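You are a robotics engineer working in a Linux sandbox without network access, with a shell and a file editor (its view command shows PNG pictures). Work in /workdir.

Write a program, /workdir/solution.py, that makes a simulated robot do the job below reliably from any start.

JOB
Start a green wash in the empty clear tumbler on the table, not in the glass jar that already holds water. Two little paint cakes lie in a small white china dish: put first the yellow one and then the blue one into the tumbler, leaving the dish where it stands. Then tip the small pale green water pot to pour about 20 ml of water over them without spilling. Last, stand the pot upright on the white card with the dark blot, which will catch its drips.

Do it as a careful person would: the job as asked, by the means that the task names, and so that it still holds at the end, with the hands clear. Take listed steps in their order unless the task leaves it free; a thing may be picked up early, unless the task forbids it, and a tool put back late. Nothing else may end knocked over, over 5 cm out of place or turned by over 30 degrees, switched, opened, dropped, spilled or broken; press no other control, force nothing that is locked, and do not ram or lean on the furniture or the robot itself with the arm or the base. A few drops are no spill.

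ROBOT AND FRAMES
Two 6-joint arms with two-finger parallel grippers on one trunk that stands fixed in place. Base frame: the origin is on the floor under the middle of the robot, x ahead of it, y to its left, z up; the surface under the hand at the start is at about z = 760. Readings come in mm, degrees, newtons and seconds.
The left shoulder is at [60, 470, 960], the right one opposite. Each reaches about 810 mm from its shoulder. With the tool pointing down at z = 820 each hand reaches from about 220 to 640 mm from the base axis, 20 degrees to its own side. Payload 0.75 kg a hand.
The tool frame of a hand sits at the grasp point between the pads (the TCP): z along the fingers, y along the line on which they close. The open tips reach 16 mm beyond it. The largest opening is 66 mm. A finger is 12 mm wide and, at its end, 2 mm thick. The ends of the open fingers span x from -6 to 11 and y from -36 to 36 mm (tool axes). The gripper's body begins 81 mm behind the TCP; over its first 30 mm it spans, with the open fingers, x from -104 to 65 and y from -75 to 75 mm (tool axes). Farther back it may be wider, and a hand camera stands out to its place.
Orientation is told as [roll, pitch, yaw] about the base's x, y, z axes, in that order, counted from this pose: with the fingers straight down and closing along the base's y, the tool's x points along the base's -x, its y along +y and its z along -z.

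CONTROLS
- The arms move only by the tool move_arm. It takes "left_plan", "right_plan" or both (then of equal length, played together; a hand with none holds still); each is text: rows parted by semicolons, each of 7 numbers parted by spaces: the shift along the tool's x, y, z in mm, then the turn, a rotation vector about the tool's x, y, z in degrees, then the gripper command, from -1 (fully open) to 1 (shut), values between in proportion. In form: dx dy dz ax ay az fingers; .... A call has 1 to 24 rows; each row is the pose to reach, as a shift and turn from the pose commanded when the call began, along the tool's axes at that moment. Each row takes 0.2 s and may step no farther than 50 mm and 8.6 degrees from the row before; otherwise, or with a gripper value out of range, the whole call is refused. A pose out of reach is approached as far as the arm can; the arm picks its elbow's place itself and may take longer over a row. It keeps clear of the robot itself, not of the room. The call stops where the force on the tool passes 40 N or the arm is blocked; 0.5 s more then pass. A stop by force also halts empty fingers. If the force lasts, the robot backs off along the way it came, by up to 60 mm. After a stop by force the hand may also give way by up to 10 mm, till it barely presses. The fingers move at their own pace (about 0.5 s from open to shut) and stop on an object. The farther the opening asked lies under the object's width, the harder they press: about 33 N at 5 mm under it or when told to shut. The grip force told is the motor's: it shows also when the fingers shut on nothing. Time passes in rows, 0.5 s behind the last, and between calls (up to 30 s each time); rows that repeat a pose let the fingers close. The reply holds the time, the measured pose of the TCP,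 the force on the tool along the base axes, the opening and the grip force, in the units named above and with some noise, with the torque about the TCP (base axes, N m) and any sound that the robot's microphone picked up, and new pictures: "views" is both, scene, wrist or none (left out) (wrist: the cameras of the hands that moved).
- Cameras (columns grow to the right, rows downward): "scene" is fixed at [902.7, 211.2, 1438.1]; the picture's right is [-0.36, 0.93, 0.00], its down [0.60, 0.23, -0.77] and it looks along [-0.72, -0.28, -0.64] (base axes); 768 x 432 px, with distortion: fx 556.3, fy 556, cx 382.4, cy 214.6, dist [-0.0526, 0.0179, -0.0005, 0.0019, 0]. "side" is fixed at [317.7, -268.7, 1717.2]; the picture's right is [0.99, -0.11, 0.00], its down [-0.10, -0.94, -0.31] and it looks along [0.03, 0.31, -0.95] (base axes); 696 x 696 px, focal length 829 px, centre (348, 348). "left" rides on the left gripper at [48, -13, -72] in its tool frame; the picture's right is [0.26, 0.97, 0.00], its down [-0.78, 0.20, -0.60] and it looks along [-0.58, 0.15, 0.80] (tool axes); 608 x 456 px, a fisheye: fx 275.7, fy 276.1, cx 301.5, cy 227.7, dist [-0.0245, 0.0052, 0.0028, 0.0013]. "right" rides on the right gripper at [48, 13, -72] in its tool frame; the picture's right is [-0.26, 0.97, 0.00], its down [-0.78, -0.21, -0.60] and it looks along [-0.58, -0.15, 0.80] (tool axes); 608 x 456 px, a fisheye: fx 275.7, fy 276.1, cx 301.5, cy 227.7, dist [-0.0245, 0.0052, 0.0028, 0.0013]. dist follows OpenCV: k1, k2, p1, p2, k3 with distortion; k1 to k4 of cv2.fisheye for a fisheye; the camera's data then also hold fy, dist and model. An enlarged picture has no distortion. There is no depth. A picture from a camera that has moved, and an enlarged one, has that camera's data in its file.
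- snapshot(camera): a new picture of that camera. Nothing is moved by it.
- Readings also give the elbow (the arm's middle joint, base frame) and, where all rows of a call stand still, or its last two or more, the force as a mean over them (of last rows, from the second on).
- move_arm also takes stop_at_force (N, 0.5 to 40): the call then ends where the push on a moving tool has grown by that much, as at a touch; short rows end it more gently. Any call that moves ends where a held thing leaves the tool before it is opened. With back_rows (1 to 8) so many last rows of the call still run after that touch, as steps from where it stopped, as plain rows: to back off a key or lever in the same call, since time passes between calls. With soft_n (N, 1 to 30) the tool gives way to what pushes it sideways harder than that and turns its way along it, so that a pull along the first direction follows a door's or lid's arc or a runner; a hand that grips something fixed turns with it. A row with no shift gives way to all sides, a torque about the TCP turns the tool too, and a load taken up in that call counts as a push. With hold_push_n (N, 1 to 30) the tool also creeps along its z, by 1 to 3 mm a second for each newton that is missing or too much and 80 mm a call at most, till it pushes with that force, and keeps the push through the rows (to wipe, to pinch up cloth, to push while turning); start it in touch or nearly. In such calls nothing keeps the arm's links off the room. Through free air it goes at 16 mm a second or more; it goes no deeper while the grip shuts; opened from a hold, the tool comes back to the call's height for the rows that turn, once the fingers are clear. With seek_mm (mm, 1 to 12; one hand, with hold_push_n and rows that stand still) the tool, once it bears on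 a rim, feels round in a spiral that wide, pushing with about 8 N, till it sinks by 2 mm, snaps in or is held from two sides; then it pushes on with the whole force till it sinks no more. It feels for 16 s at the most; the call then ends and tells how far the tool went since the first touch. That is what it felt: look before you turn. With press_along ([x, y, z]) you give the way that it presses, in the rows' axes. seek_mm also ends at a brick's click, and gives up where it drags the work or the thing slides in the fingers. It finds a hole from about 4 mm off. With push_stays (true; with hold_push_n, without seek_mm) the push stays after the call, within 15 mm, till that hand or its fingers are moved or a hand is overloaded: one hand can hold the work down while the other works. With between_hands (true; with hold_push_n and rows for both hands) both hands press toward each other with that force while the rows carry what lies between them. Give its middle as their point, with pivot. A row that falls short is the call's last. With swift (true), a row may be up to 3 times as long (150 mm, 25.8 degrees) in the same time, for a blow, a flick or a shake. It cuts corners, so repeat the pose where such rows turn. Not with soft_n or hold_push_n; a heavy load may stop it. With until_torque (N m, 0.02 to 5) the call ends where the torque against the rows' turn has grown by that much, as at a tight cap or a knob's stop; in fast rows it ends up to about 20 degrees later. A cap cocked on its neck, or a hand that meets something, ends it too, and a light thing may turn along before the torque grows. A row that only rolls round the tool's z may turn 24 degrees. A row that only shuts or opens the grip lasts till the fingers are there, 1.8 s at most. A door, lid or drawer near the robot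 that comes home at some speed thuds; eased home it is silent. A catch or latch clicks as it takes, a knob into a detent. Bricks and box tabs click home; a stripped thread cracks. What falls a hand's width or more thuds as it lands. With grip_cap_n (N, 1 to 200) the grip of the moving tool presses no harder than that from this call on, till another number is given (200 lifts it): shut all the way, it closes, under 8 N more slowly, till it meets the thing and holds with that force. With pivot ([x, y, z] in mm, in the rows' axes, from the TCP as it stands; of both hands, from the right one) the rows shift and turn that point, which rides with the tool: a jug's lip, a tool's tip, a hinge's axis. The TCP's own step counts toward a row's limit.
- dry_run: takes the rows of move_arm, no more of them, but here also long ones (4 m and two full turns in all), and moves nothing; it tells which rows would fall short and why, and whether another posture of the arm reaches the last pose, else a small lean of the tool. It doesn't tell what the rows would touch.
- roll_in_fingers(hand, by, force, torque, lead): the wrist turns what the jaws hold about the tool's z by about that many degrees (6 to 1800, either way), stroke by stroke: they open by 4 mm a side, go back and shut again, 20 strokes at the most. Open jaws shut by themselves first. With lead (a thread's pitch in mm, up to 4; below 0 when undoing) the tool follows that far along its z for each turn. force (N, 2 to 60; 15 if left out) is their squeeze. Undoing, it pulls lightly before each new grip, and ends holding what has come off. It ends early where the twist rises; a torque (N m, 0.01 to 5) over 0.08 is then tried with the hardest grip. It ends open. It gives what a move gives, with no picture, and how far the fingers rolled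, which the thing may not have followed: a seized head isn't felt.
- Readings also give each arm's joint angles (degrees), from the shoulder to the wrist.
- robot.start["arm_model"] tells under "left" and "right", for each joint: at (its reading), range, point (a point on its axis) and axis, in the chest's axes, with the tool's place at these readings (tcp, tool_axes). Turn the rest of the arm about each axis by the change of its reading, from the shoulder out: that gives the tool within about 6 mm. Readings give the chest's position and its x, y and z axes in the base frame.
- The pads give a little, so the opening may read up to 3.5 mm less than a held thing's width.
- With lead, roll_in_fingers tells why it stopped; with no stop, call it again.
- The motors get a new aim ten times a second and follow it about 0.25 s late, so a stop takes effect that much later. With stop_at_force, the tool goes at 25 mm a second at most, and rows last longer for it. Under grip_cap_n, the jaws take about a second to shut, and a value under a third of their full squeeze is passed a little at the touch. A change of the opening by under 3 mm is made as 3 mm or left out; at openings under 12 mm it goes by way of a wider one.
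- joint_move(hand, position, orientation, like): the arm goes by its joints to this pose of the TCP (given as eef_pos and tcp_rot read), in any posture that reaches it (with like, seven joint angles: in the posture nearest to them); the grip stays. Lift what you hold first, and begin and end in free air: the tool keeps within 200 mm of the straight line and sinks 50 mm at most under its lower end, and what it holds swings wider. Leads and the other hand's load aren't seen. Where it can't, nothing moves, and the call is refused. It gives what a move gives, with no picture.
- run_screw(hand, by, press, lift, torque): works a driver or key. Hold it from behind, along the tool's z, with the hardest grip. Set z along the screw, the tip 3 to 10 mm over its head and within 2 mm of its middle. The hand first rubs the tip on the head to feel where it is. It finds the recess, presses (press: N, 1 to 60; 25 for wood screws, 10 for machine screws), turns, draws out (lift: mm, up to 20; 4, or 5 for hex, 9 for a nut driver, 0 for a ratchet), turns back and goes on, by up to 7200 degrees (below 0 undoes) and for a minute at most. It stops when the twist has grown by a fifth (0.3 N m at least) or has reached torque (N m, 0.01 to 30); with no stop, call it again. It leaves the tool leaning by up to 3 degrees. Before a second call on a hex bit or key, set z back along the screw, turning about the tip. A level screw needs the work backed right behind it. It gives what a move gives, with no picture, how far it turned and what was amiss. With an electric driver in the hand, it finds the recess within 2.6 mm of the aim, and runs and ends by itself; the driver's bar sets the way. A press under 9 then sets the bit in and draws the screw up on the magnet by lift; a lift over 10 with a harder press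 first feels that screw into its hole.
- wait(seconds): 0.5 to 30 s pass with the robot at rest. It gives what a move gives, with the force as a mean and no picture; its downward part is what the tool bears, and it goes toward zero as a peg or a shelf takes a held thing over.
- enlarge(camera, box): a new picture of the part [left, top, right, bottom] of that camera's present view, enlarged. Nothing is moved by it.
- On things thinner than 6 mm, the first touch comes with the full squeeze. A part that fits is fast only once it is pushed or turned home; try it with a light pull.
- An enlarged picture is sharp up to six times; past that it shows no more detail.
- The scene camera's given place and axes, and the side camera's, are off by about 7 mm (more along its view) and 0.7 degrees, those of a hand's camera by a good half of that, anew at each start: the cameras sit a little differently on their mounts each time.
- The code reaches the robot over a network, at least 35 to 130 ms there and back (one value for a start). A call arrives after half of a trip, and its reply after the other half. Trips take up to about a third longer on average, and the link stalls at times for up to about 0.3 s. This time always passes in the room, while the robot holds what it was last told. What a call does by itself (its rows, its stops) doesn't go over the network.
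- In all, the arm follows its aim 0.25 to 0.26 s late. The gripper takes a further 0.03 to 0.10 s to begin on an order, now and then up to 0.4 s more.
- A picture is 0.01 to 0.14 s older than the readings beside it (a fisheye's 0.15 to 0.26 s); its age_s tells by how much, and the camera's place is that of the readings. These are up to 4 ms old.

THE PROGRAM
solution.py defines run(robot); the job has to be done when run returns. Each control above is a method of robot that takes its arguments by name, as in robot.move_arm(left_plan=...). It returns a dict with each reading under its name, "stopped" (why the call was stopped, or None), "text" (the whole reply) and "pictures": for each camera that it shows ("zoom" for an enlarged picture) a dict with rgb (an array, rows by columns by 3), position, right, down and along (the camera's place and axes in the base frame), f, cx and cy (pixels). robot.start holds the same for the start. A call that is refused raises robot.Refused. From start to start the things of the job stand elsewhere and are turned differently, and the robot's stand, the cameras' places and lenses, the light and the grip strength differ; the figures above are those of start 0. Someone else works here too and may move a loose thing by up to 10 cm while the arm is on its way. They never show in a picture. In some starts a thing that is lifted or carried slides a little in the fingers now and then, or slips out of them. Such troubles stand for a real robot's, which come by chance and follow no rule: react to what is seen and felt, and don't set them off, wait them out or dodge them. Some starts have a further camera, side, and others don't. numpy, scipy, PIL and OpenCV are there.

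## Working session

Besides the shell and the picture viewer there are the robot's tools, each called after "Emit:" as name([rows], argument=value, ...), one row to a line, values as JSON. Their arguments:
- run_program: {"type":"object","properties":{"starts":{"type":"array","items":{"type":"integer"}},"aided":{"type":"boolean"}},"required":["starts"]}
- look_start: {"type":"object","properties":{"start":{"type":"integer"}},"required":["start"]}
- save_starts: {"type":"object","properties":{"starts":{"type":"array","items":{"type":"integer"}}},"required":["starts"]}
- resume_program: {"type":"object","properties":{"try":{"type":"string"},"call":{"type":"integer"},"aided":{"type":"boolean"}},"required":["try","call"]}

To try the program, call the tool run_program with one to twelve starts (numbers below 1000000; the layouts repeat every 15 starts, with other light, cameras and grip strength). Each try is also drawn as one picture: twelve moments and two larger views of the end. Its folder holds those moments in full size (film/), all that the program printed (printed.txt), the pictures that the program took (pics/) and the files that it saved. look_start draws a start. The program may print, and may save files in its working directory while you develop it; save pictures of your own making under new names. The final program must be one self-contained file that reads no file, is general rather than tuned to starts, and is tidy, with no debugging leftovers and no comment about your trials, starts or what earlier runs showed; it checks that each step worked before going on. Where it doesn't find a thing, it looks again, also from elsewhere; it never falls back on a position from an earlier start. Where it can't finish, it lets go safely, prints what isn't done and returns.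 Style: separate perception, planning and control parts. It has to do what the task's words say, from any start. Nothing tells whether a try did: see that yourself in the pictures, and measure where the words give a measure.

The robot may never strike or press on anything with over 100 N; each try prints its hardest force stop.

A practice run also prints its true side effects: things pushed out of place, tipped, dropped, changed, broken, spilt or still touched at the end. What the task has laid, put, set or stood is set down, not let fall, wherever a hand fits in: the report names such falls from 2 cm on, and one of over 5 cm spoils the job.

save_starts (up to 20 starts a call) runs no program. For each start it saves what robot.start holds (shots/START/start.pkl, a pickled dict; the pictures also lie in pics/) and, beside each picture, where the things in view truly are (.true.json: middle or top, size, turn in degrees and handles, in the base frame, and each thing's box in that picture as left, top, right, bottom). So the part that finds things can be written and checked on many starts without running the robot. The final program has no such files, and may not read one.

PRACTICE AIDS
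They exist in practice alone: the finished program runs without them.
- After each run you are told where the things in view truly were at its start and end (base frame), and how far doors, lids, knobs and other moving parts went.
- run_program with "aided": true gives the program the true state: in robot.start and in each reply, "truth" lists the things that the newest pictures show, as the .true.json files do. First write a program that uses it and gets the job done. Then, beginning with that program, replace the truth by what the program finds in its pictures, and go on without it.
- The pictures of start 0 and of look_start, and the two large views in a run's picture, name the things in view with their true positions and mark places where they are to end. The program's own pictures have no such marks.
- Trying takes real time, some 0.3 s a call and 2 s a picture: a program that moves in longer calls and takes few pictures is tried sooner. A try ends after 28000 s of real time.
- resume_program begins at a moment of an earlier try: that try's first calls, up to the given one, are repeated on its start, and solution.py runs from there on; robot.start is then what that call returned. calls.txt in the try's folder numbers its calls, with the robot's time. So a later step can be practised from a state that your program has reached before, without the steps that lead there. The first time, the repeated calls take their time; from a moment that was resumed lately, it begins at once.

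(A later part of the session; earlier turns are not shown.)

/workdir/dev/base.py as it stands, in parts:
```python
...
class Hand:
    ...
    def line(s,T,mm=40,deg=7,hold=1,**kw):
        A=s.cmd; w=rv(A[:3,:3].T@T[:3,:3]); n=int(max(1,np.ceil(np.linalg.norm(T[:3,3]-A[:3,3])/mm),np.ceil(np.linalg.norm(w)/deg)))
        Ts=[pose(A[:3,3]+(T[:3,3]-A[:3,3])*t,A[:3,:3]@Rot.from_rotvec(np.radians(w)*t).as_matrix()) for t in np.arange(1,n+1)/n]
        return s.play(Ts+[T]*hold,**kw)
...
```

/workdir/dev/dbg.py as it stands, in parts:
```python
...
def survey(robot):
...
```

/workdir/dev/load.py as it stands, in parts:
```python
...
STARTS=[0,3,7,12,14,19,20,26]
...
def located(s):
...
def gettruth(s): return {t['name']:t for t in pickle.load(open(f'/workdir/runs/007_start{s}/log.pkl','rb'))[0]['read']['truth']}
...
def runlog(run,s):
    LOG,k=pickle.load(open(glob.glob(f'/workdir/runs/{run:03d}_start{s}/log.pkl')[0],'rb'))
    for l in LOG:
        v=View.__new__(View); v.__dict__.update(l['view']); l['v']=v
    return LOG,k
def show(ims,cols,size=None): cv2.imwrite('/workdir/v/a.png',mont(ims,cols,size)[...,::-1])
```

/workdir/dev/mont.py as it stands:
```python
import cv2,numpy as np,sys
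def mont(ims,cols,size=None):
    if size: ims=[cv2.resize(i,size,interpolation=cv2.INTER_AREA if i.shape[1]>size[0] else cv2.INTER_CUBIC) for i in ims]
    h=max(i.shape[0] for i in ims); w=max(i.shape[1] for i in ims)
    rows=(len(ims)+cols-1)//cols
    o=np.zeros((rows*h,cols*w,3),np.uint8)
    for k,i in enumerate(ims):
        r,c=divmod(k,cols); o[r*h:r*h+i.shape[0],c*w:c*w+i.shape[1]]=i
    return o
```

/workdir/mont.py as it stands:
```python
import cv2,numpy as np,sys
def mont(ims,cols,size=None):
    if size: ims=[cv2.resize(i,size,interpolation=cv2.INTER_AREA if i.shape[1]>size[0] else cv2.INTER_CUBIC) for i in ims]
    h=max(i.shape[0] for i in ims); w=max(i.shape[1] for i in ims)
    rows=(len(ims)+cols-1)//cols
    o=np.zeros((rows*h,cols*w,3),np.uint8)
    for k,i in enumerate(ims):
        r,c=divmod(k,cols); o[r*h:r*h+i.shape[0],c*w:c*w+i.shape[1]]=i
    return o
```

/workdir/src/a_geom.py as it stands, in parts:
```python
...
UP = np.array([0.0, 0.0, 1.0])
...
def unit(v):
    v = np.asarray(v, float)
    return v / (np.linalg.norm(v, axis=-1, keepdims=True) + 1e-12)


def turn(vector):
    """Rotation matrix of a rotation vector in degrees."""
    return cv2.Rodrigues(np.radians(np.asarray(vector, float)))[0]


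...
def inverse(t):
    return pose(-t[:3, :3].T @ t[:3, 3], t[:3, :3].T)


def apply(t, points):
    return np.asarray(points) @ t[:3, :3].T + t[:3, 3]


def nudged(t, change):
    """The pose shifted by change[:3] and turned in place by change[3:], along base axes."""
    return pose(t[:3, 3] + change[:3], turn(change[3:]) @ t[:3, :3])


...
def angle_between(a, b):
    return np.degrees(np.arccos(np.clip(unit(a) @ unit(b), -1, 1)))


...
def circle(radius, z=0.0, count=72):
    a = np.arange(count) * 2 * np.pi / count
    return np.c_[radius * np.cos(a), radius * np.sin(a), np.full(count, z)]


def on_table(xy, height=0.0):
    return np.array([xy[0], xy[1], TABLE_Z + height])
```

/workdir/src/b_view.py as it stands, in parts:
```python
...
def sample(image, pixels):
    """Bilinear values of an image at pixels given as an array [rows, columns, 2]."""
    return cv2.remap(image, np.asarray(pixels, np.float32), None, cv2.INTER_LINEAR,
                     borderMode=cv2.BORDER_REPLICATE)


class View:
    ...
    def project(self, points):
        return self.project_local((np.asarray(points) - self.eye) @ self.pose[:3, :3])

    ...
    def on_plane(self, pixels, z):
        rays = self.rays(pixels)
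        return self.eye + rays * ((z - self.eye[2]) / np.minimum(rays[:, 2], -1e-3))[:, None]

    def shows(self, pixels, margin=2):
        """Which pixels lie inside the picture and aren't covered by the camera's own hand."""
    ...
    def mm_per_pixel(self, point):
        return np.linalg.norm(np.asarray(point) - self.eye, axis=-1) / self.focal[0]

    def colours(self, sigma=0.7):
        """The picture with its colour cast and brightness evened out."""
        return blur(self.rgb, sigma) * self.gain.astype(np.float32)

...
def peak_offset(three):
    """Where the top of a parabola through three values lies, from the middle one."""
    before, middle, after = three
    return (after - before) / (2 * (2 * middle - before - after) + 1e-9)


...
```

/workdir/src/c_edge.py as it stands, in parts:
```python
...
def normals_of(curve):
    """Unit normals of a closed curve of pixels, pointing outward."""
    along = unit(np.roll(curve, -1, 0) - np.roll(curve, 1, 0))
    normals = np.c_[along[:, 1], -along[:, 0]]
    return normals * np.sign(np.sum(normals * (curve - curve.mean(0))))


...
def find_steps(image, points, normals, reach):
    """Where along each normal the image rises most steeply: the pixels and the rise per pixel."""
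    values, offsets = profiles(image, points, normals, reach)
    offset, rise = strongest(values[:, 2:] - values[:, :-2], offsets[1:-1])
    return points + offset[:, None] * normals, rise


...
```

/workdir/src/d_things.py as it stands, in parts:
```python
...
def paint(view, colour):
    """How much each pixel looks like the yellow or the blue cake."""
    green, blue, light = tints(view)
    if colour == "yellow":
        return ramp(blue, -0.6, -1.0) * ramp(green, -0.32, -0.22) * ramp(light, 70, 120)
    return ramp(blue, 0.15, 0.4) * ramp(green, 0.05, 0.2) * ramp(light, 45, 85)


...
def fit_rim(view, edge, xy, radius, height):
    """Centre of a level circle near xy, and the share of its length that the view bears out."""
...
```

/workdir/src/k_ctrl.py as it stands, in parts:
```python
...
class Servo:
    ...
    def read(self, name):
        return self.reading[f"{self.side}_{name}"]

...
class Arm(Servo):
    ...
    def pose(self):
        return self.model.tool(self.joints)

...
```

View /workdir/v/a.png

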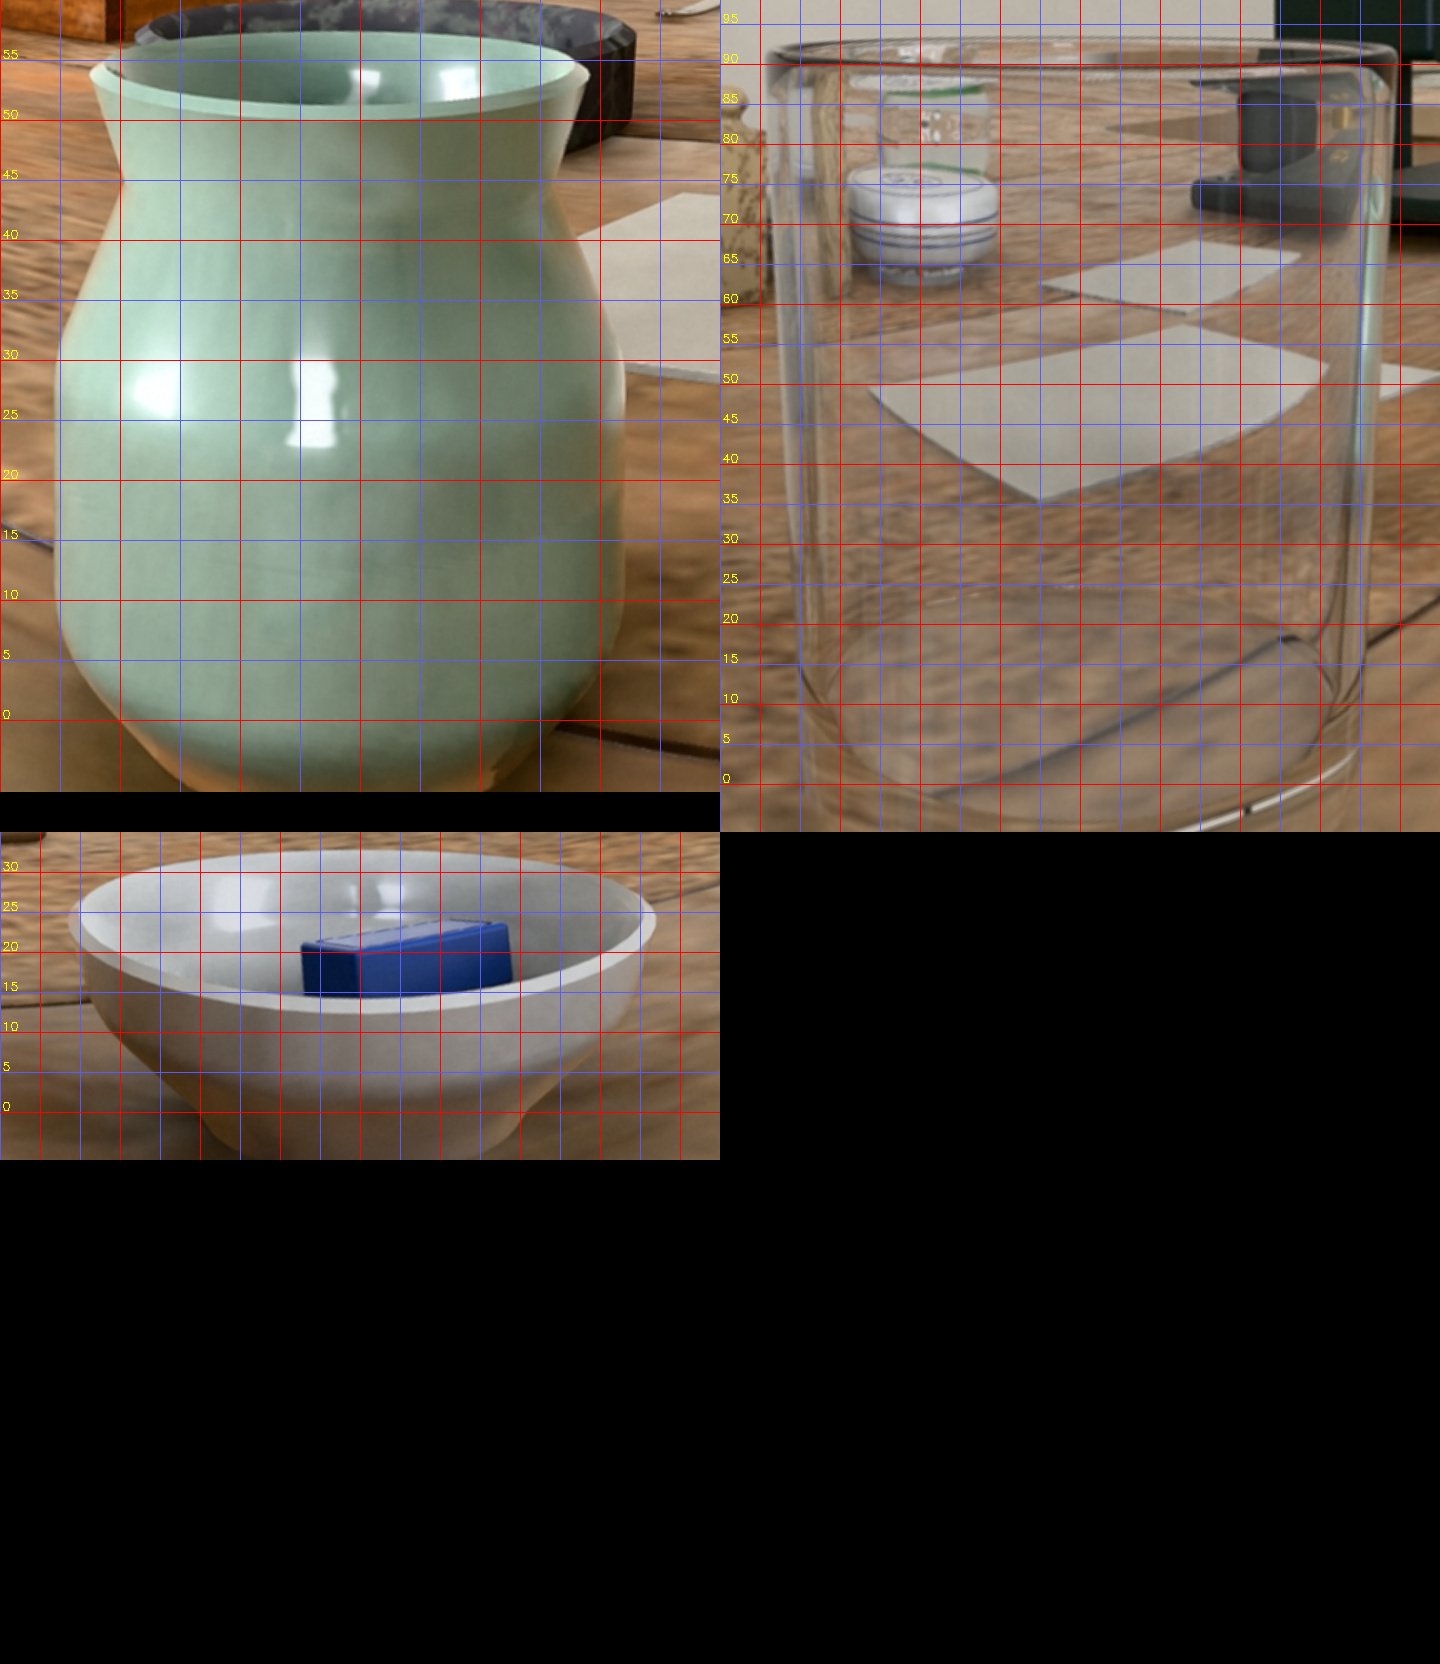

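```bash
cd /workdir; cat > src/f_pot.py <<'E'
# ======================================================================================
# Perception: the pot and its water
# ======================================================================================

POT_OUTSIDE = np.array([[15.5, 0.0], [23.8, 11.0], [23.8, 28.0], [17.8, 44.5], [20.8, 53.7]])
POT_INSIDE = np.array([[14.5, 2.5], [22.0, 11.5], [22.0, 27.7], [16.0, 44.5], [19.3, 54.7]])


def radius_at(profile, z):
    return np.interp(z, profile[:, 1], profile[:, 0])


def pot_rings(pot, view):
    """Rings on the pot, in its frame, where the view shows them as edges: points, and brighter side."""
    eye = apply(inverse(pot), view.eye)
    lip, mouth, belly = (circle(*ring, count=90) for ring in (POT_OUTSIDE[-1], POT_INSIDE[-1], POT_OUTSIDE[2]))

    def passes_within(points, ring):
        radius, z = ring
        crossing = eye + (points - eye) * ((z - eye[2]) / (points[:, 2] - eye[2]))[:, None]
        return np.hypot(crossing[:, 0], crossing[:, 1]) < radius

    grown = np.array([1.5, 0.0])
    body = [POT_OUTSIDE[1] + grown, POT_OUTSIDE[2] + grown, (POT_OUTSIDE[1] + POT_OUTSIDE[2]) / 2 + grown]
    return [(lip, ~np.any([passes_within(lip, ring) for ring in body], axis=0), -1),
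            (mouth, passes_within(mouth, POT_INSIDE[-2] - grown / 3), 1),
            (belly, ~passes_within(belly, POT_OUTSIDE[-1] + grown) & ~passes_within(belly, POT_OUTSIDE[1] + grown / 8), -1)]

E
cat > v/t8.py <<'E'
exec(open('/workdir/dev/load.py').read())
def rescale(L,k):
    z=[l for l in L if l['tag']=='dish'][0]['v']; xy,_=fit_rim(z,white_edge,k['at']['dish'],37,24.6); r=np.median(np.linalg.norm(z.info-xy,axis=1)); h=z.eye[2]-760
    s=((r/37)*(h-24.6)+24.6)/h; c=on_table(xy)
    for l in L: l['v'].pose[:3,3]=c+(l['v'].eye-c)/s
    print('scale',s)
def feat(v): c=v.colours(1.0); return 2*c[...,1]-1.5*c[...,0]
def silhouette(v,xy,prof,n=14):
    "rim points of each cone segment + vertex circles, kept where on the outer silhouette"
    e=v.eye-on_table(xy); D=np.hypot(e[0],e[1]); a0=np.arctan2(e[1],e[0]); P=[];N=[]
    for (r0,z0),(r1,z1) in zip(prof,prof[1:]):
        m=(r1-r0)/(z1-z0); c=(r0+m*(e[2]-z0))/D
        if abs(c)<1:
            for sg in(1,-1):
                a=a0+sg*np.arccos(c); t=np.linspace(.1,.9,n); r=r0+(r1-r0)*t
                P.append(np.c_[r*np.cos(a),r*np.sin(a),z0+(z1-z0)*t]); N.append(np.tile(unit([np.cos(a),np.sin(a),-m]),(n,1)))
    return np.vstack(P)+on_table(xy),np.vstack(N)
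def mask(v,xy,prof):
    m=np.zeros(v.rgb.shape[:2],np.uint8)
    for a,b in zip(prof,prof[1:]): cv2.fillConvexPoly(m,cv2.convexHull(np.round(v.project(np.vstack([circle(*a),circle(*b)])+on_table(xy))).astype(np.int32)),1)
    return m
data=[]
for s in(0,7):
    L,k=runlog(13,s); rescale(L,k); data.append(([l['v'] for l in L if l['tag']=='pot'],k['at']['pot']+[1,0]))
x=np.r_[data[0][1],data[1][1],15.5,23.8,11,23.8,28,17.8,44.5,20.8,53.7, 19.3,54.7, 16,44.5, 21,30,21,30]
def un(x): return np.array([[x[4],0],*x[5:13].reshape(4,2)]),x[13:15],x[15:17]
def items(x,i,v):
    prof,mouth,neck=un(x); xy=x[2*i:2*i+2]; O=on_table(xy); out=[]
    try: P,N=silhouette(v,xy,prof); out.append(('sil',P,unit(v.project(P+.01*N)-v.project(P))))
    except ValueError: pass
    for nm,ring in [('ring',r) for r in prof[[0,1,2,4]]]+[('mouth',mouth),('neck',neck),('water',x[17+2*i:19+2*i])]:
        P=circle(*ring,count=90)+O; out.append((nm,P,normals_of(v.project(P))))
    return out
def within(v,P,O,ring,g=0):
    c=v.eye+(P-v.eye)*((760+ring[1]-v.eye[2])/(P[:,2]-v.eye[2]))[:,None]; return np.linalg.norm((c-O)[:,:2],axis=1)<ring[0]+g
for reach in(3,2,1,1,.7):
    obs=[]; ims=[]
    for i,(V,_) in enumerate(data):
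        for v in V:
            prof,mouth,neck=un(x); xy=x[2*i:2*i+2]; O=on_table(xy); m=mask(v,xy,prof); f=feat(v); px=v.mm_per_pixel(O+[0,0,40]); im=v.rgb.copy(); c=v.colours(1.5)+4; wf=100*np.log(c[...,2]/c[...,1])
            for n,(nm,P,nr) in enumerate(items(x,i,v)):
                u=v.project(P)
                if nm in('sil','ring'): ok=sample(m,(u+2.5*nr)[None])[0]==0; q,r=find_steps(-f,u,nr,reach/px); ok&=r>3
                if nm=='mouth': ok=within(v,P,O,neck,-.3)|((v.eye[2]<850)&(((P-O)@(v.eye-O)*1)>2500)); q,r=find_steps(f,u,nr,reach/px); ok&=r>3
                if nm=='neck': ok=within(v,P,O,mouth,-.7)&within(v,P,O,x[17+2*i:19+2*i],-1); q,r=find_steps(f,u,nr,reach/px); ok&=r>3
                if nm=='water': ok=within(v,P,O,mouth,-.7)&within(v,P,O,neck,-.5); q,r=find_steps(-wf,u,nr,reach/px); ok&=r>1.5
                obs.append((i,v,n,ok,q,px))
                for p in u[ok]: cv2.circle(im,tuple(np.round(p).astype(int)),2,(255,0,0),-1)
            ims.append(im)
    def res(y):
        C={}; o=[]
        for i,v,n,ok,q,px in obs:
            if id(v) not in C: C[id(v)]=items(y,i,v)
            if n<len(C[id(v)]) and len(C[id(v)][n][1])==len(ok): _,P,nr=C[id(v)][n]; o.append((np.sum((v.project(P)-q)*nr,1)*px)[ok])
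            else: o.append(np.zeros(ok.sum()))
        return np.r_[np.concatenate(o),(y-x)*.05]
    f=least_squares(res,x,loss='cauchy',f_scale=reach/5,max_nfev=10); x=f.x
print(x[:4],un(x),x[17:],np.median(np.abs(f.fun))); show(ims[:4],2,(608,608))
E
python v/t8.py
```

```text
scale 0.9929891970755571
scale 0.9933735384884306
[ 469.11 -135.57  493.49 -165.69] (array([[15.89,  0.  ],
       [23.73,  8.53],
       [24.  , 29.6 ],
       [18.02, 45.13],
       [21.01, 54.19]]), array([19.24, 54.89]), array([15.5 , 44.84])) [21.42 28.13 21.52 28.81] 0.10244061421172124
```

View /workdir/v/a.png

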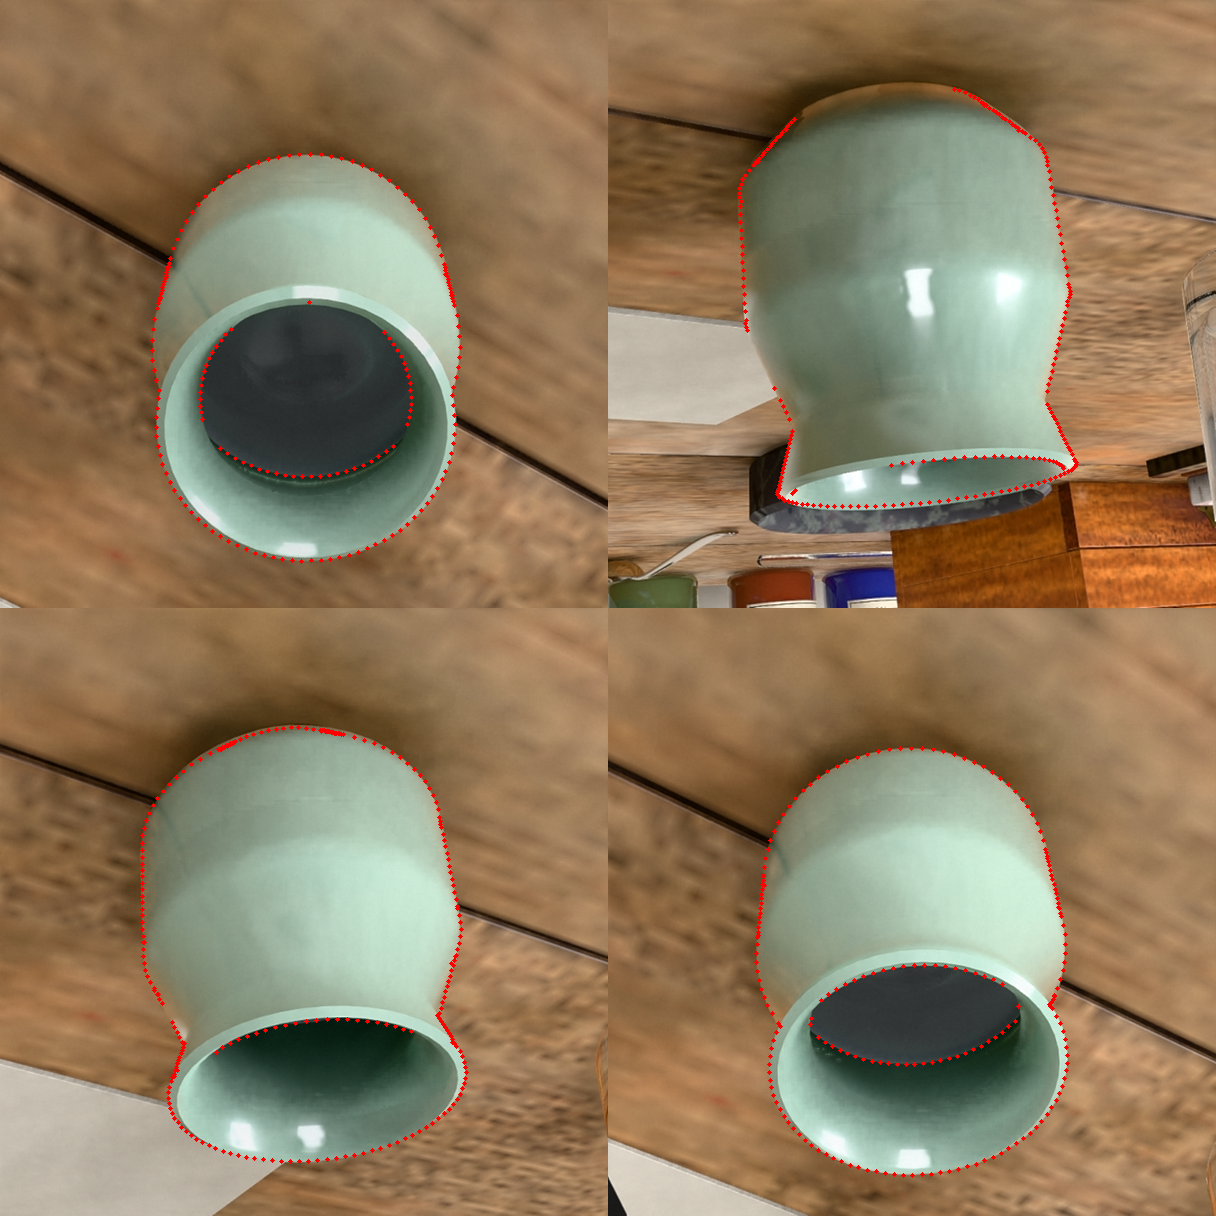

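```bash
cd /workdir
cat > src/f_pot.py <<'E'
# ======================================================================================
# Perception: the pot and its water
# ======================================================================================

POT_OUTSIDE = np.array([[16.0, 0.0], [23.8, 8.6], [24.0, 29.6], [18.0, 45.1], [21.0, 54.2]])
POT_INSIDE = np.array([[15.0, 2.5], [21.5, 9.6], [21.5, 29.0], [15.5, 44.9], [19.25, 54.9]])
POT_NECK, POT_MOUTH = POT_INSIDE[-2:]


def radius_at(profile, z):
    return np.interp(z, profile[:, 1], profile[:, 0])


def seen_through(eye, points, ring, margin=0.0):
    """Which points of an upright round thing are seen within one of its rings (radius, height)."""
    crossing = eye + (points - eye) * ((ring[1] - eye[2]) / (points[:, 2] - eye[2] + 1e-9))[:, None]
    return np.hypot(crossing[:, 0], crossing[:, 1]) < ring[0] - margin


def pot_edges(view, pot):
    """Points of the pot (in its frame) that a view shows as edges, with normals toward the pot's paler side."""
    eye = apply(inverse(pot), view.eye)
    heights = np.arange(POT_OUTSIDE[0, 1], POT_OUTSIDE[-1, 1])
    body = np.c_[radius_at(POT_OUTSIDE, heights), heights]
    points, normals = [], []
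    for ring in POT_OUTSIDE[[1, 2, 4]]:
        around = circle(*ring, count=90)
        beyond = circle(ring[0] + 0.4, ring[1], count=90)
        free = ~np.any([seen_through(eye, beyond, other) for other in body], axis=0)
        points.append(around[free])
        normals.append(-normals_of(view.project(apply(pot, around)))[free])
    for ring, other in ((POT_MOUTH, POT_NECK), (POT_NECK, POT_MOUTH)):
        around = circle(*ring, count=90)
        free = seen_through(eye, around, other, 0.5) & (around[:, :2] @ unit(eye[:2]) > -0.3 * ring[0])
        points.append(around[free])
        normals.append(normals_of(view.project(apply(pot, around)))[free])
    return np.vstack(points), np.vstack(normals)


def fit_pot(view, guess, standing=False):
    """The pot's pose near a guess, and the share of its visible edges that the view bears out."""
    colours = view.colours(1.0)
    pale = 2 * colours[..., 1] - 1.5 * colours[..., 0]
    pixel = view.mm_per_pixel(apply(guess, UP * 45))
    free = np.array([1, 1, 0, 0, 0, 0] if standing else [1, 1, 1, 1, 1, 0])
    middle = pose(UP * 40)

    def placed(x):
        return guess @ middle @ pose((x * free)[:3], turn((x * free)[3:])) @ inverse(middle)

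    x = np.zeros(6)
    for reach in (6, 4, 2, 1, 1):
        points, normals = pot_edges(view, placed(x))
        pixels = view.project(apply(placed(x), points))
        found, rise = find_steps(pale, pixels, normals, max(2, reach / pixel))
        shown = view.shows(pixels)
        use = shown & (rise > 4)
        if use.sum() < 30:
            return guess, 0.0
        fit = least_squares(
            lambda x: np.r_[pixel * np.sum((view.project(apply(placed(x), points)) - found) * normals, 1)[use], x / 50],
            x, loss="cauchy", f_scale=reach / 6)
        x = fit.x
    return placed(x), np.sum(np.abs(fit.fun[:-6]) < max(0.35, pixel)) / shown.sum()


def water_level(view, pot):
    """Height of the water in a nearly upright pot, from its edge on the far wall, or None."""
    colours = view.colours(1.2) + 4
    bluish = np.log(colours[..., 2] / colours[..., 1])
    eye, up = apply(inverse(pot), view.eye), pot[2, :3]
    levels, steps = np.arange(4, 43, 0.25), []
    for level in levels:
        edge = circle(radius_at(POT_INSIDE, level), level, count=120)
        edge[:, 2] -= edge[:, :2] @ up[:2] / up[2]
        pixels = view.project(apply(pot, edge))
        shown = seen_through(eye, edge, POT_MOUTH, 1) & seen_through(eye, edge, POT_NECK, 0.8) & view.shows(pixels)
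        aside = normals_of(pixels) * max(1.0, 0.25 / view.mm_per_pixel(pot[:3, 3]))
        step = sample(bluish, np.array([pixels - aside, pixels + aside]))[:, shown]
        steps.append(np.mean(np.clip(step[0] - step[1], -0.2, 0.2)) if shown.sum() > 10 else 0.0)
    best = 1 + int(np.argmax(steps[1:-1]))
    view.info = (round(steps[best], 3), round(np.max(np.array(steps)[np.abs(levels - levels[best]) > 2]), 3))
    return levels[best] + 0.25 * peak_offset(steps[best - 1:best + 2]) if steps[best] > 0.03 else None


def water_below(level, tilt=0.0):
    """Millilitres in the pot under a level surface that cuts its axis at the given height."""
    z = np.arange(POT_INSIDE[0, 1], POT_MOUTH[1], 0.1) + 0.05
    radius = radius_at(POT_INSIDE, z)
    dry = np.arccos(np.clip((level - z) / (radius * np.tan(np.radians(tilt)) + 1e-9), -1, 1))
    return np.sum(radius ** 2 * (np.pi - dry + np.sin(dry) * np.cos(dry))) * 0.1 / 1000

E
cat > v/t9.py <<'E'
exec(open('/workdir/dev/load.py').read())
for t in (40,45,50,55,60,65,70,75,80,85): 
    T=np.tan(np.radians(t)); print(t,'lip %.1f neck %.1f'%(water_below(POT_MOUTH[1]-POT_MOUTH[0]*T,t),water_below(POT_NECK[1]-POT_NECK[0]*T,t)),end=' | ')
print()
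for s in STARTS:
    L=located(s); c=np.array(gettruth(s)['celadon water pot']['centre']); o=[]
    for l in L:
        if l['tag'] in('pot','potw'):
            v=l['v']; P,sup=fit_pot(v,pose(on_table(c[:2])),True); Q,s2=fit_pot(v,nudged(P,np.array([2,-2,3,5,-4,0.]))); lv=water_level(v,Q)
            o.append(f"{l['tag']} {sup:.2f} {s2:.2f} {(Q-P)[:3,3].round(1)} t{angle_between(Q[:3,2],UP):.1f} lv {lv and round(lv,1)} {v.info[0]:.2f}/{v.info[1]:.2f}")
    print(s,'\n   '.join([' | '.join(o[:2]),' | '.join(o[2:])]))
print([round(water_below(z),1) for z in(10,15,20,25,30,35)])
E
python v/t9.py
```

```text
40 lip 45.6 neck 37.7 | 45 lip 41.5 neck 34.1 | 50 lip 36.6 neck 30.1 | 55 lip 30.9 neck 26.0 | 60 lip 25.0 neck 21.8 | 65 lip 19.4 neck 18.0 | 70 lip 14.3 neck 14.4 | 75 lip 9.7 neck 11.2 | 80 lip 5.8 neck 8.4 | 85 lip 2.7 neck 5.8 | 
0 potw 0.84 0.95 [ 1.3  0.3 -1.3] t1.1 lv 26.8 0.09/0.06 | pot 0.92 0.91 [ 0.2  0.1 -0.4] t0.2 lv 27.8 0.14/0.01
   potw 0.99 0.98 [ 1.   0.5 -1.3] t0.1 lv 28.4 0.14/0.07 | pot 0.70 0.92 [ 0.4  0.3 -1.2] t0.2 lv 28.0 0.16/0.00
3 potw 0.96 0.98 [ 0.5 -0.3 -0.5] t0.7 lv 28.3 0.08/0.07 | pot 0.95 0.92 [-0.2  0.   1. ] t0.2 lv 29.1 0.12/0.10
   potw 0.95 0.92 [ 0.5 -0.3 -0.6] t0.3 lv 30.1 0.12/0.08 | pot 0.78 0.82 [ 0.2 -0.2 -0.3] t0.4 lv 29.8 0.16/0.01
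7 potw 0.85 0.93 [ 0.6  0.1 -1.4] t0.9 lv 28.0 0.12/0.10 | pot 0.91 0.91 [ 0.3  0.2 -0.7] t0.2 lv 28.4 0.15/0.04
   potw 0.73 0.94 [ 0.9  0.6 -1.6] t0.2 lv 29.7 0.16/0.11 | pot 0.58 0.84 [ 0.6  0.4 -1.2] t0.1 lv 28.8 0.19/0.01
12 potw 0.91 0.88 [ 0.6 -0.   0.4] t1.2 lv 26.7 0.06/0.04 | pot 0.91 0.89 [-0.1 -0.   0.8] t0.3 lv 28.3 0.09/0.05
   potw 0.97 0.97 [ 0.4  0.1 -0.5] t0.2 lv 29.1 0.12/0.09 | pot 0.82 0.84 [ 0.1  0.  -0.3] t0.2 lv 28.8 0.14/0.01
14 potw 0.94 0.94 [ 0.5  0.1 -0.4] t0.8 lv 26.8 0.12/0.08 | pot 0.89 0.89 [-0.1 -0.1  0.6] t0.1 lv 27.7 0.15/0.02
   potw 0.95 0.93 [ 0.7  0.4 -0.8] t0.4 lv 28.3 0.16/0.09 | pot 0.74 0.81 [ 0.3  0.3 -0.8] t0.2 lv 27.9 0.17/0.01
19 potw 0.76 0.96 [ 0.6  0.1 -1.3] t0.9 lv 27.4 0.12/0.09 | pot 0.86 0.88 [ 0.2  0.1 -0.5] t0.2 lv 27.7 0.16/0.02
   potw 0.89 0.95 [ 1.   0.5 -1.2] t0.2 lv 28.3 0.16/0.08 | pot 0.66 0.84 [ 0.5  0.2 -1.2] t0.2 lv 27.7 0.17/0.00
20 potw 0.85 0.89 [ 0.7 -0.1 -0.2] t1.0 lv 27.7 0.06/0.05 | pot 0.91 0.92 [ 0.1 -0.1  0.1] t0.2 lv 28.7 0.10/0.07
   potw 0.95 0.96 [ 0.6  0.1 -0.8] t0.2 lv 30.0 0.13/0.10 | pot 0.78 0.85 [ 0.1 -0.1 -0.4] t0.7 lv 30.1 0.16/0.01
26 potw 0.89 0.89 [ 0.1 -0.1  1.3] t1.1 lv 26.5 0.09/0.06 | pot 0.92 0.92 [-0.3 -0.   1.3] t0.1 lv 27.7 0.17/0.02
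   potw 0.96 0.95 [-0.2 -0.1  0.4] t0.1 lv 28.1 0.16/0.08 | pot 0.80 0.84 [-0.2 -0.1  0.3] t0.3 lv 27.7 0.19/0.00
[np.float64(8.1), np.float64(15.3), np.float64(22.6), np.float64(29.9), np.float64(37.1), np.float64(43.5)]
```

```bash
cd /workdir
cat > src/e_cake.py <<'E'
# ======================================================================================
# Perception: the paint cakes
# ======================================================================================

CAKE_HALF = np.array([12.0, 8.0, 4.0])
CAKE_CORNERS = (np.indices((2, 2, 2)).reshape(3, -1).T * 2 - 1) * CAKE_HALF
OTHER_COLOUR = {"yellow": "blue", "blue": "yellow"}


def cake_mask(view, colour):
    """Pixels of a cake's own colour, without the glow that it casts on white china."""
    r, g, b = np.moveaxis(view.colours(1.0), -1, 0)
    strength, least = ((g - b), 0.55) if colour == "yellow" else ((b - r), 0.3)
    likely = paint(view, colour) > 0.5
    if likely.sum() < 20:
        return likely
    hue = (g > 0.7 * r) & (b < 0.6 * g) if colour == "yellow" else (b > 1.2 * g)
    mask = (hue & (strength > least * np.percentile(strength[likely], 80))).astype(np.uint8)
    return cv2.morphologyEx(mask, cv2.MORPH_CLOSE, np.ones((7, 7))) > 0


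def cake_outline(view, colour, near, radius):
    """Outline of the largest patch of a cake's colour near a point, and which of it is a free edge."""
    pixel = view.mm_per_pixel(near)
    outlines = cv2.findContours(cake_mask(view, colour).astype(np.uint8), cv2.RETR_EXTERNAL, cv2.CHAIN_APPROX_NONE)[0]
    outlines = [o for o in outlines if np.linalg.norm(o[:, 0].mean(0) - view.project(near)) * pixel < radius]
    outline = max(outlines, key=cv2.contourArea, default=None)
    if outline is None or cv2.contourArea(outline) * pixel ** 2 < 60:
        return None
    outline = outline[::max(1, len(outline) // 120), 0]
    covers = cake_mask(view, OTHER_COLOUR[colour]) | view.hidden
    away = cv2.distanceTransform((~covers).astype(np.uint8), cv2.DIST_L2, 3)[outline[:, 1], outline[:, 0]]
    return outline.astype(float), (away * pixel > 1.5) & view.shows(outline)


def beyond_hull(corners, pixels):
    """How far pixels lie outside the convex hull of some corners (below 0 inside)."""
    hull = corners[cv2.convexHull(corners.astype(np.float32), returnPoints=False)[:, 0]]
    along = unit(np.roll(hull, -1, 0) - hull)
    normals = np.c_[along[:, 1], -along[:, 0]]
    return np.max(pixels @ normals.T - np.sum(hull * normals, 1), axis=1)


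def fit_cake(views, colour, near, radius=45.0):
    """The pose of a cake near a point, from its outline in two or more views, or None."""
    seen = [(view, *found) for view in views if (found := cake_outline(view, colour, near, radius))]
    if len(seen) < 2:
        return None
    pixel = [view.mm_per_pixel(near) for view, _, _ in seen]

    def misfit(change, start):
        corners = apply(nudged(start, change), CAKE_CORNERS * (1 - 0.15 / CAKE_HALF))
        gaps = [size * beyond_hull(view.project(corners), outline) for size, (view, outline, _) in zip(pixel, seen)]
        gaps = [np.where(free, gap, np.maximum(gap, 0)) for gap, (_, _, free) in zip(gaps, seen)]
        return np.concatenate(gaps + [change / 30])

    flat = seen[0][0].on_plane(seen[0][1], near[2])[:, :2]
    middle, sides, angle = cv2.minAreaRect(flat.astype(np.float32))
    yaw = turn(UP * (angle + 90 * (sides[0] < sides[1])))
    starts = [pose([*middle, near[2]], yaw @ turn(lie)) for lie in
              ([0, 0, 0], [40, 0, 0], [-40, 0, 0], [90, 0, 0], [0, 40, 0], [0, -40, 0], [0, 0, 90])]
    fits = [(least_squares(misfit, np.zeros(6), args=(start,), loss="soft_l1", f_scale=0.3, max_nfev=30), start)
            for start in starts]
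    fit, start = min(fits, key=lambda pair: pair[0].cost)
    views[0].info = np.abs(fit.fun[:-6]).mean()
    return nudged(start, fit.x) if np.abs(fit.fun[:-6]).mean() < 0.8 else None

E
cat > v/t10.py <<'E'
exec(open('/workdir/dev/load.py').read())
ims=[]
for s in (0,3,7,12,19,26):
    L=located(s); T=gettruth(s); V=[]
    for l in L:
        if l['tag']=='dish': v=l['v']; v.hidden=np.zeros(v.rgb.shape[:2],bool); V.append(v)
    ds=[fit_rim(v,white_edge,T['china tinting dish']['centre'][:2],37,24.6)[0] for v in V]; d=ds[-1]
    for v,e in zip(V,ds): v.pose[:2,3]+=d-e
    im=[v.rgb.copy() for v in V]
    for c in('yellow','blue'):
        t=time.time(); P=fit_cake(V,c,on_table(d,12))
        if P is None: print(s,c,None,getattr(V[0],'info',0)); continue
        print(s,c,P[:3,3]-on_table(d),'long',P[:3,0],'up',P[:3,2],'res %.2f %.1fs'%(V[0].info,time.time()-t))
        for v,i in zip(V,im):
            u=v.project(apply(P,CAKE_CORNERS))
            for a in range(8):
                for b in(1,2,4):
                    if not a&b: cv2.line(i,tuple(np.round(u[a]).astype(int)),tuple(np.round(u[a|b]).astype(int)),(255,0,0),1)
            for p in cake_outline(v,c,on_table(d,12),45)[0]: i[int(p[1]),int(p[0])]=(0,255,0)
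    if s in(0,7,26): ims+=[cv2.getRectSubPix(i,(220,220),tuple(map(float,v.project(on_table(d,12))))) for v,i in zip(V,im)]
print(apply(P,CAKE_CORNERS)-on_table(d))
show(ims,3,(440,440))
E
python v/t10.py
```

```text
0 yellow [-4.73  1.45 10.5 ] long [ 0.08  0.85 -0.52] up [-0.15  0.53  0.84] res 0.25 0.2s
0 blue [  5.35 -10.13  15.87] long [0.02 1.   0.07] up [-0.07 -0.07  1.  ] res 0.15 0.3s
3 yellow None [[409.52 350.99]
 [408.51 352.92]
 [409.34 354.9 ]
 [408.1  356.71]
 [408.68 358.75]
 [408.33 360.67]
 [407.67 362.52]
 [407.03 364.37]
 [406.32 366.19]
 [405.4  367.92]
 [404.52 369.66]
 [403.45 371.29]
 [402.38 372.93]
 [401.17 374.46]
 [399.93 375.97]
 [398.56 377.36]
 [397.14 378.71]
 [395.69 380.01]
 [394.08 381.13]
 [392.5  382.26]
 [390.85 383.3 ]
 [389.12 384.2 ]
 [387.37 385.07]
 [385.56 385.8 ]
 [383.71 386.44]
 [381.85 387.01]
 [379.93 387.38]
 [378.01 387.73]
 [376.09 388.05]
 [374.15 388.18]
 [372.2  388.28]
 [370.25 388.14]
 [368.31 388.03]
 [366.38 387.78]
 [364.46 387.41]
 [362.56 387.  ]
 [360.7  386.39]
 [358.86 385.77]
 [357.08 384.96]
 [355.33 384.1 ]
 [353.61 383.2 ]
 [351.95 382.17]
 [350.32 381.12]
 [348.79 379.91]
 [347.34 378.6 ]
 [345.88 377.33]
 [344.59 375.86]
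 [343.28 374.42]
 [342.12 372.86]
 [341.05 371.23]
 [339.97 369.62]
 [339.1  367.87]
 [338.26 366.11]
 [337.48 364.33]
 [336.94 362.45]
 [336.27 360.63]
 [335.86 358.73]
 [335.53 356.81]
 [335.28 354.88]
 [335.14 352.94]
 [335.04 351.  ]
 [335.18 349.06]
 [335.3  347.12]
 [335.5  345.19]
 [335.88 343.28]
 [336.26 341.37]
 [336.84 339.51]
 [337.48 337.67]
 [338.23 335.87]
 [339.07 334.12]
 [339.95 332.37]
 [341.03 330.76]
 [342.11 329.13]
 [343.28 327.57]
 [344.59 326.14]
 [345.89 324.69]
 [347.34 323.39]
 [348.8  322.1 ]
 [350.33 320.9 ]
 [351.95 319.82]
 [353.61 318.79]
 [355.31 317.83]
 [357.08 317.05]
 [358.87 316.25]
 [360.7  315.58]
 [362.56 314.99]
 [364.46 314.59]
 [366.38 314.21]
 [368.31 313.91]
 [370.26 313.76]
 [372.21 313.7 ]
 [374.16 313.75]
 [376.09 313.97]
 [378.06 314.09]
 [379.94 314.59]
 [381.87 314.94]
 [383.72 315.54]
 [385.59 316.13]
 [387.42 316.83]
 [389.14 317.75]
 [390.87 318.66]
 [392.5  319.73]
 [394.14 320.8 ]
 [395.72 321.96]
 [397.2  323.23]
 [398.66 324.54]
 [399.9  326.05]
 [401.15 327.55]
 [402.43 329.03]
 [403.47 330.69]
 [404.6  332.29]
 [405.51 334.02]
 [406.27 335.82]
 [407.01 337.63]
 [407.67 339.47]
 [407.41 341.56]
 [407.81 343.43]
 [408.26 345.29]
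 [408.49 347.19]
 [408.54 349.11]]
3 blue None [[409.52 350.99]
 [408.51 352.92]
 [409.34 354.9 ]
 [408.1  356.71]
 [408.68 358.75]
 [408.33 360.67]
 [407.67 362.52]
 [407.03 364.37]
 [406.32 366.19]
 [405.4  367.92]
 [404.52 369.66]
 [403.45 371.29]
 [402.38 372.93]
 [401.17 374.46]
 [399.93 375.97]
 [398.56 377.36]
 [397.14 378.71]
 [395.69 380.01]
 [394.08 381.13]
 [392.5  382.26]
 [390.85 383.3 ]
 [389.12 384.2 ]
 [387.37 385.07]
 [385.56 385.8 ]
 [383.71 386.44]
 [381.85 387.01]
 [379.93 387.38]
 [378.01 387.73]
 [376.09 388.05]
 [374.15 388.18]
 [372.2  388.28]
 [370.25 388.14]
 [368.31 388.03]
 [366.38 387.78]
 [364.46 387.41]
 [362.56 387.  ]
 [360.7  386.39]
 [358.86 385.77]
 [357.08 384.96]
 [355.33 384.1 ]
 [353.61 383.2 ]
 [351.95 382.17]
 [350.32 381.12]
 [348.79 379.91]
 [347.34 378.6 ]
 [345.88 377.33]
 [344.59 375.86]
 [343.28 374.42]
 [342.12 372.86]
 [341.05 371.23]
 [339.97 369.62]
 [339.1  367.87]
 [338.26 366.11]
 [337.48 364.33]
 [336.94 362.45]
 [336.27 360.63]
 [335.86 358.73]
 [335.53 356.81]
 [335.28 354.88]
 [335.14 352.94]
 [335.04 351.  ]
 [335.18 349.06]
 [335.3  347.12]
 [335.5  345.19]
 [335.88 343.28]
 [336.26 341.37]
 [336.84 339.51]
 [337.48 337.67]
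 [338.23 335.87]
 [339.07 334.12]
 [339.95 332.37]
 [341.03 330.76]
 [342.11 329.13]
 [343.28 327.57]
 [344.59 326.14]
 [345.89 324.69]
 [347.34 323.39]
 [348.8  322.1 ]
 [350.33 320.9 ]
 [351.95 319.82]
 [353.61 318.79]
 [355.31 317.83]
 [357.08 317.05]
 [358.87 316.25]
 [360.7  315.58]
 [362.56 314.99]
 [364.46 314.59]
 [366.38 314.21]
 [368.31 313.91]
 [370.26 313.76]
 [372.21 313.7 ]
 [374.16 313.75]
 [376.09 313.97]
 [378.06 314.09]
 [379.94 314.59]
 [381.87 314.94]
 [383.72 315.54]
 [385.59 316.13]
 [387.42 316.83]
 [389.14 317.75]
 [390.87 318.66]
 [392.5  319.73]
 [394.14 320.8 ]
 [395.72 321.96]
 [397.2  323.23]
 [398.66 324.54]
 [399.9  326.05]
 [401.15 327.55]
 [402.43 329.03]
 [403.47 330.69]
 [404.6  332.29]
 [405.51 334.02]
 [406.27 335.82]
 [407.01 337.63]
 [407.67 339.47]
 [407.41 341.56]
 [407.81 343.43]
 [408.26 345.29]
 [408.49 347.19]
 [408.54 349.11]]
7 yellow [-4.71  1.43 10.07] long [ 0.08  0.84 -0.53] up [-0.15  0.54  0.83] res 0.26 0.3s
7 blue [  5.45 -10.06  15.39] long [0.02 1.   0.06] up [-0.06 -0.06  1.  ] res 0.13 0.2s
12 yellow [-4.7   1.37 10.81] long [ 0.09  0.85 -0.53] up [-0.16  0.53  0.83] res 0.24 0.3s
12 blue [  5.52 -10.14  15.74] long [0.01 1.   0.05] up [-0.08 -0.05  1.  ] res 0.13 0.2s
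19 yellow [-4.61  1.51  9.89] long [ 0.06  0.84 -0.54] up [-0.13  0.54  0.83] res 0.24 0.2s
19 blue [  5.47 -10.15  15.55] long [0.02 1.   0.03] up [-0.05 -0.03  1.  ] res 0.14 0.2s
26 yellow [-4.34  0.93  8.17] long [-0.01  1.   -0.03] up [-0.16  0.03  0.99] res 0.23 0.3s
26 blue [  5.67 -10.22  16.45] long [0.01 1.   0.04] up [-0.05 -0.04  1.  ] res 0.14 0.2s
[[ 13.75 -22.15  12.37]
 [ 13.31 -22.49  20.35]
 [ -2.23 -21.93  11.51]
 [ -2.66 -22.28  19.5 ]
 [ 14.01   1.83  13.41]
 [ 13.58   1.49  21.39]
 [ -1.97   2.04  12.56]
 [ -2.4    1.7   20.54]]
```

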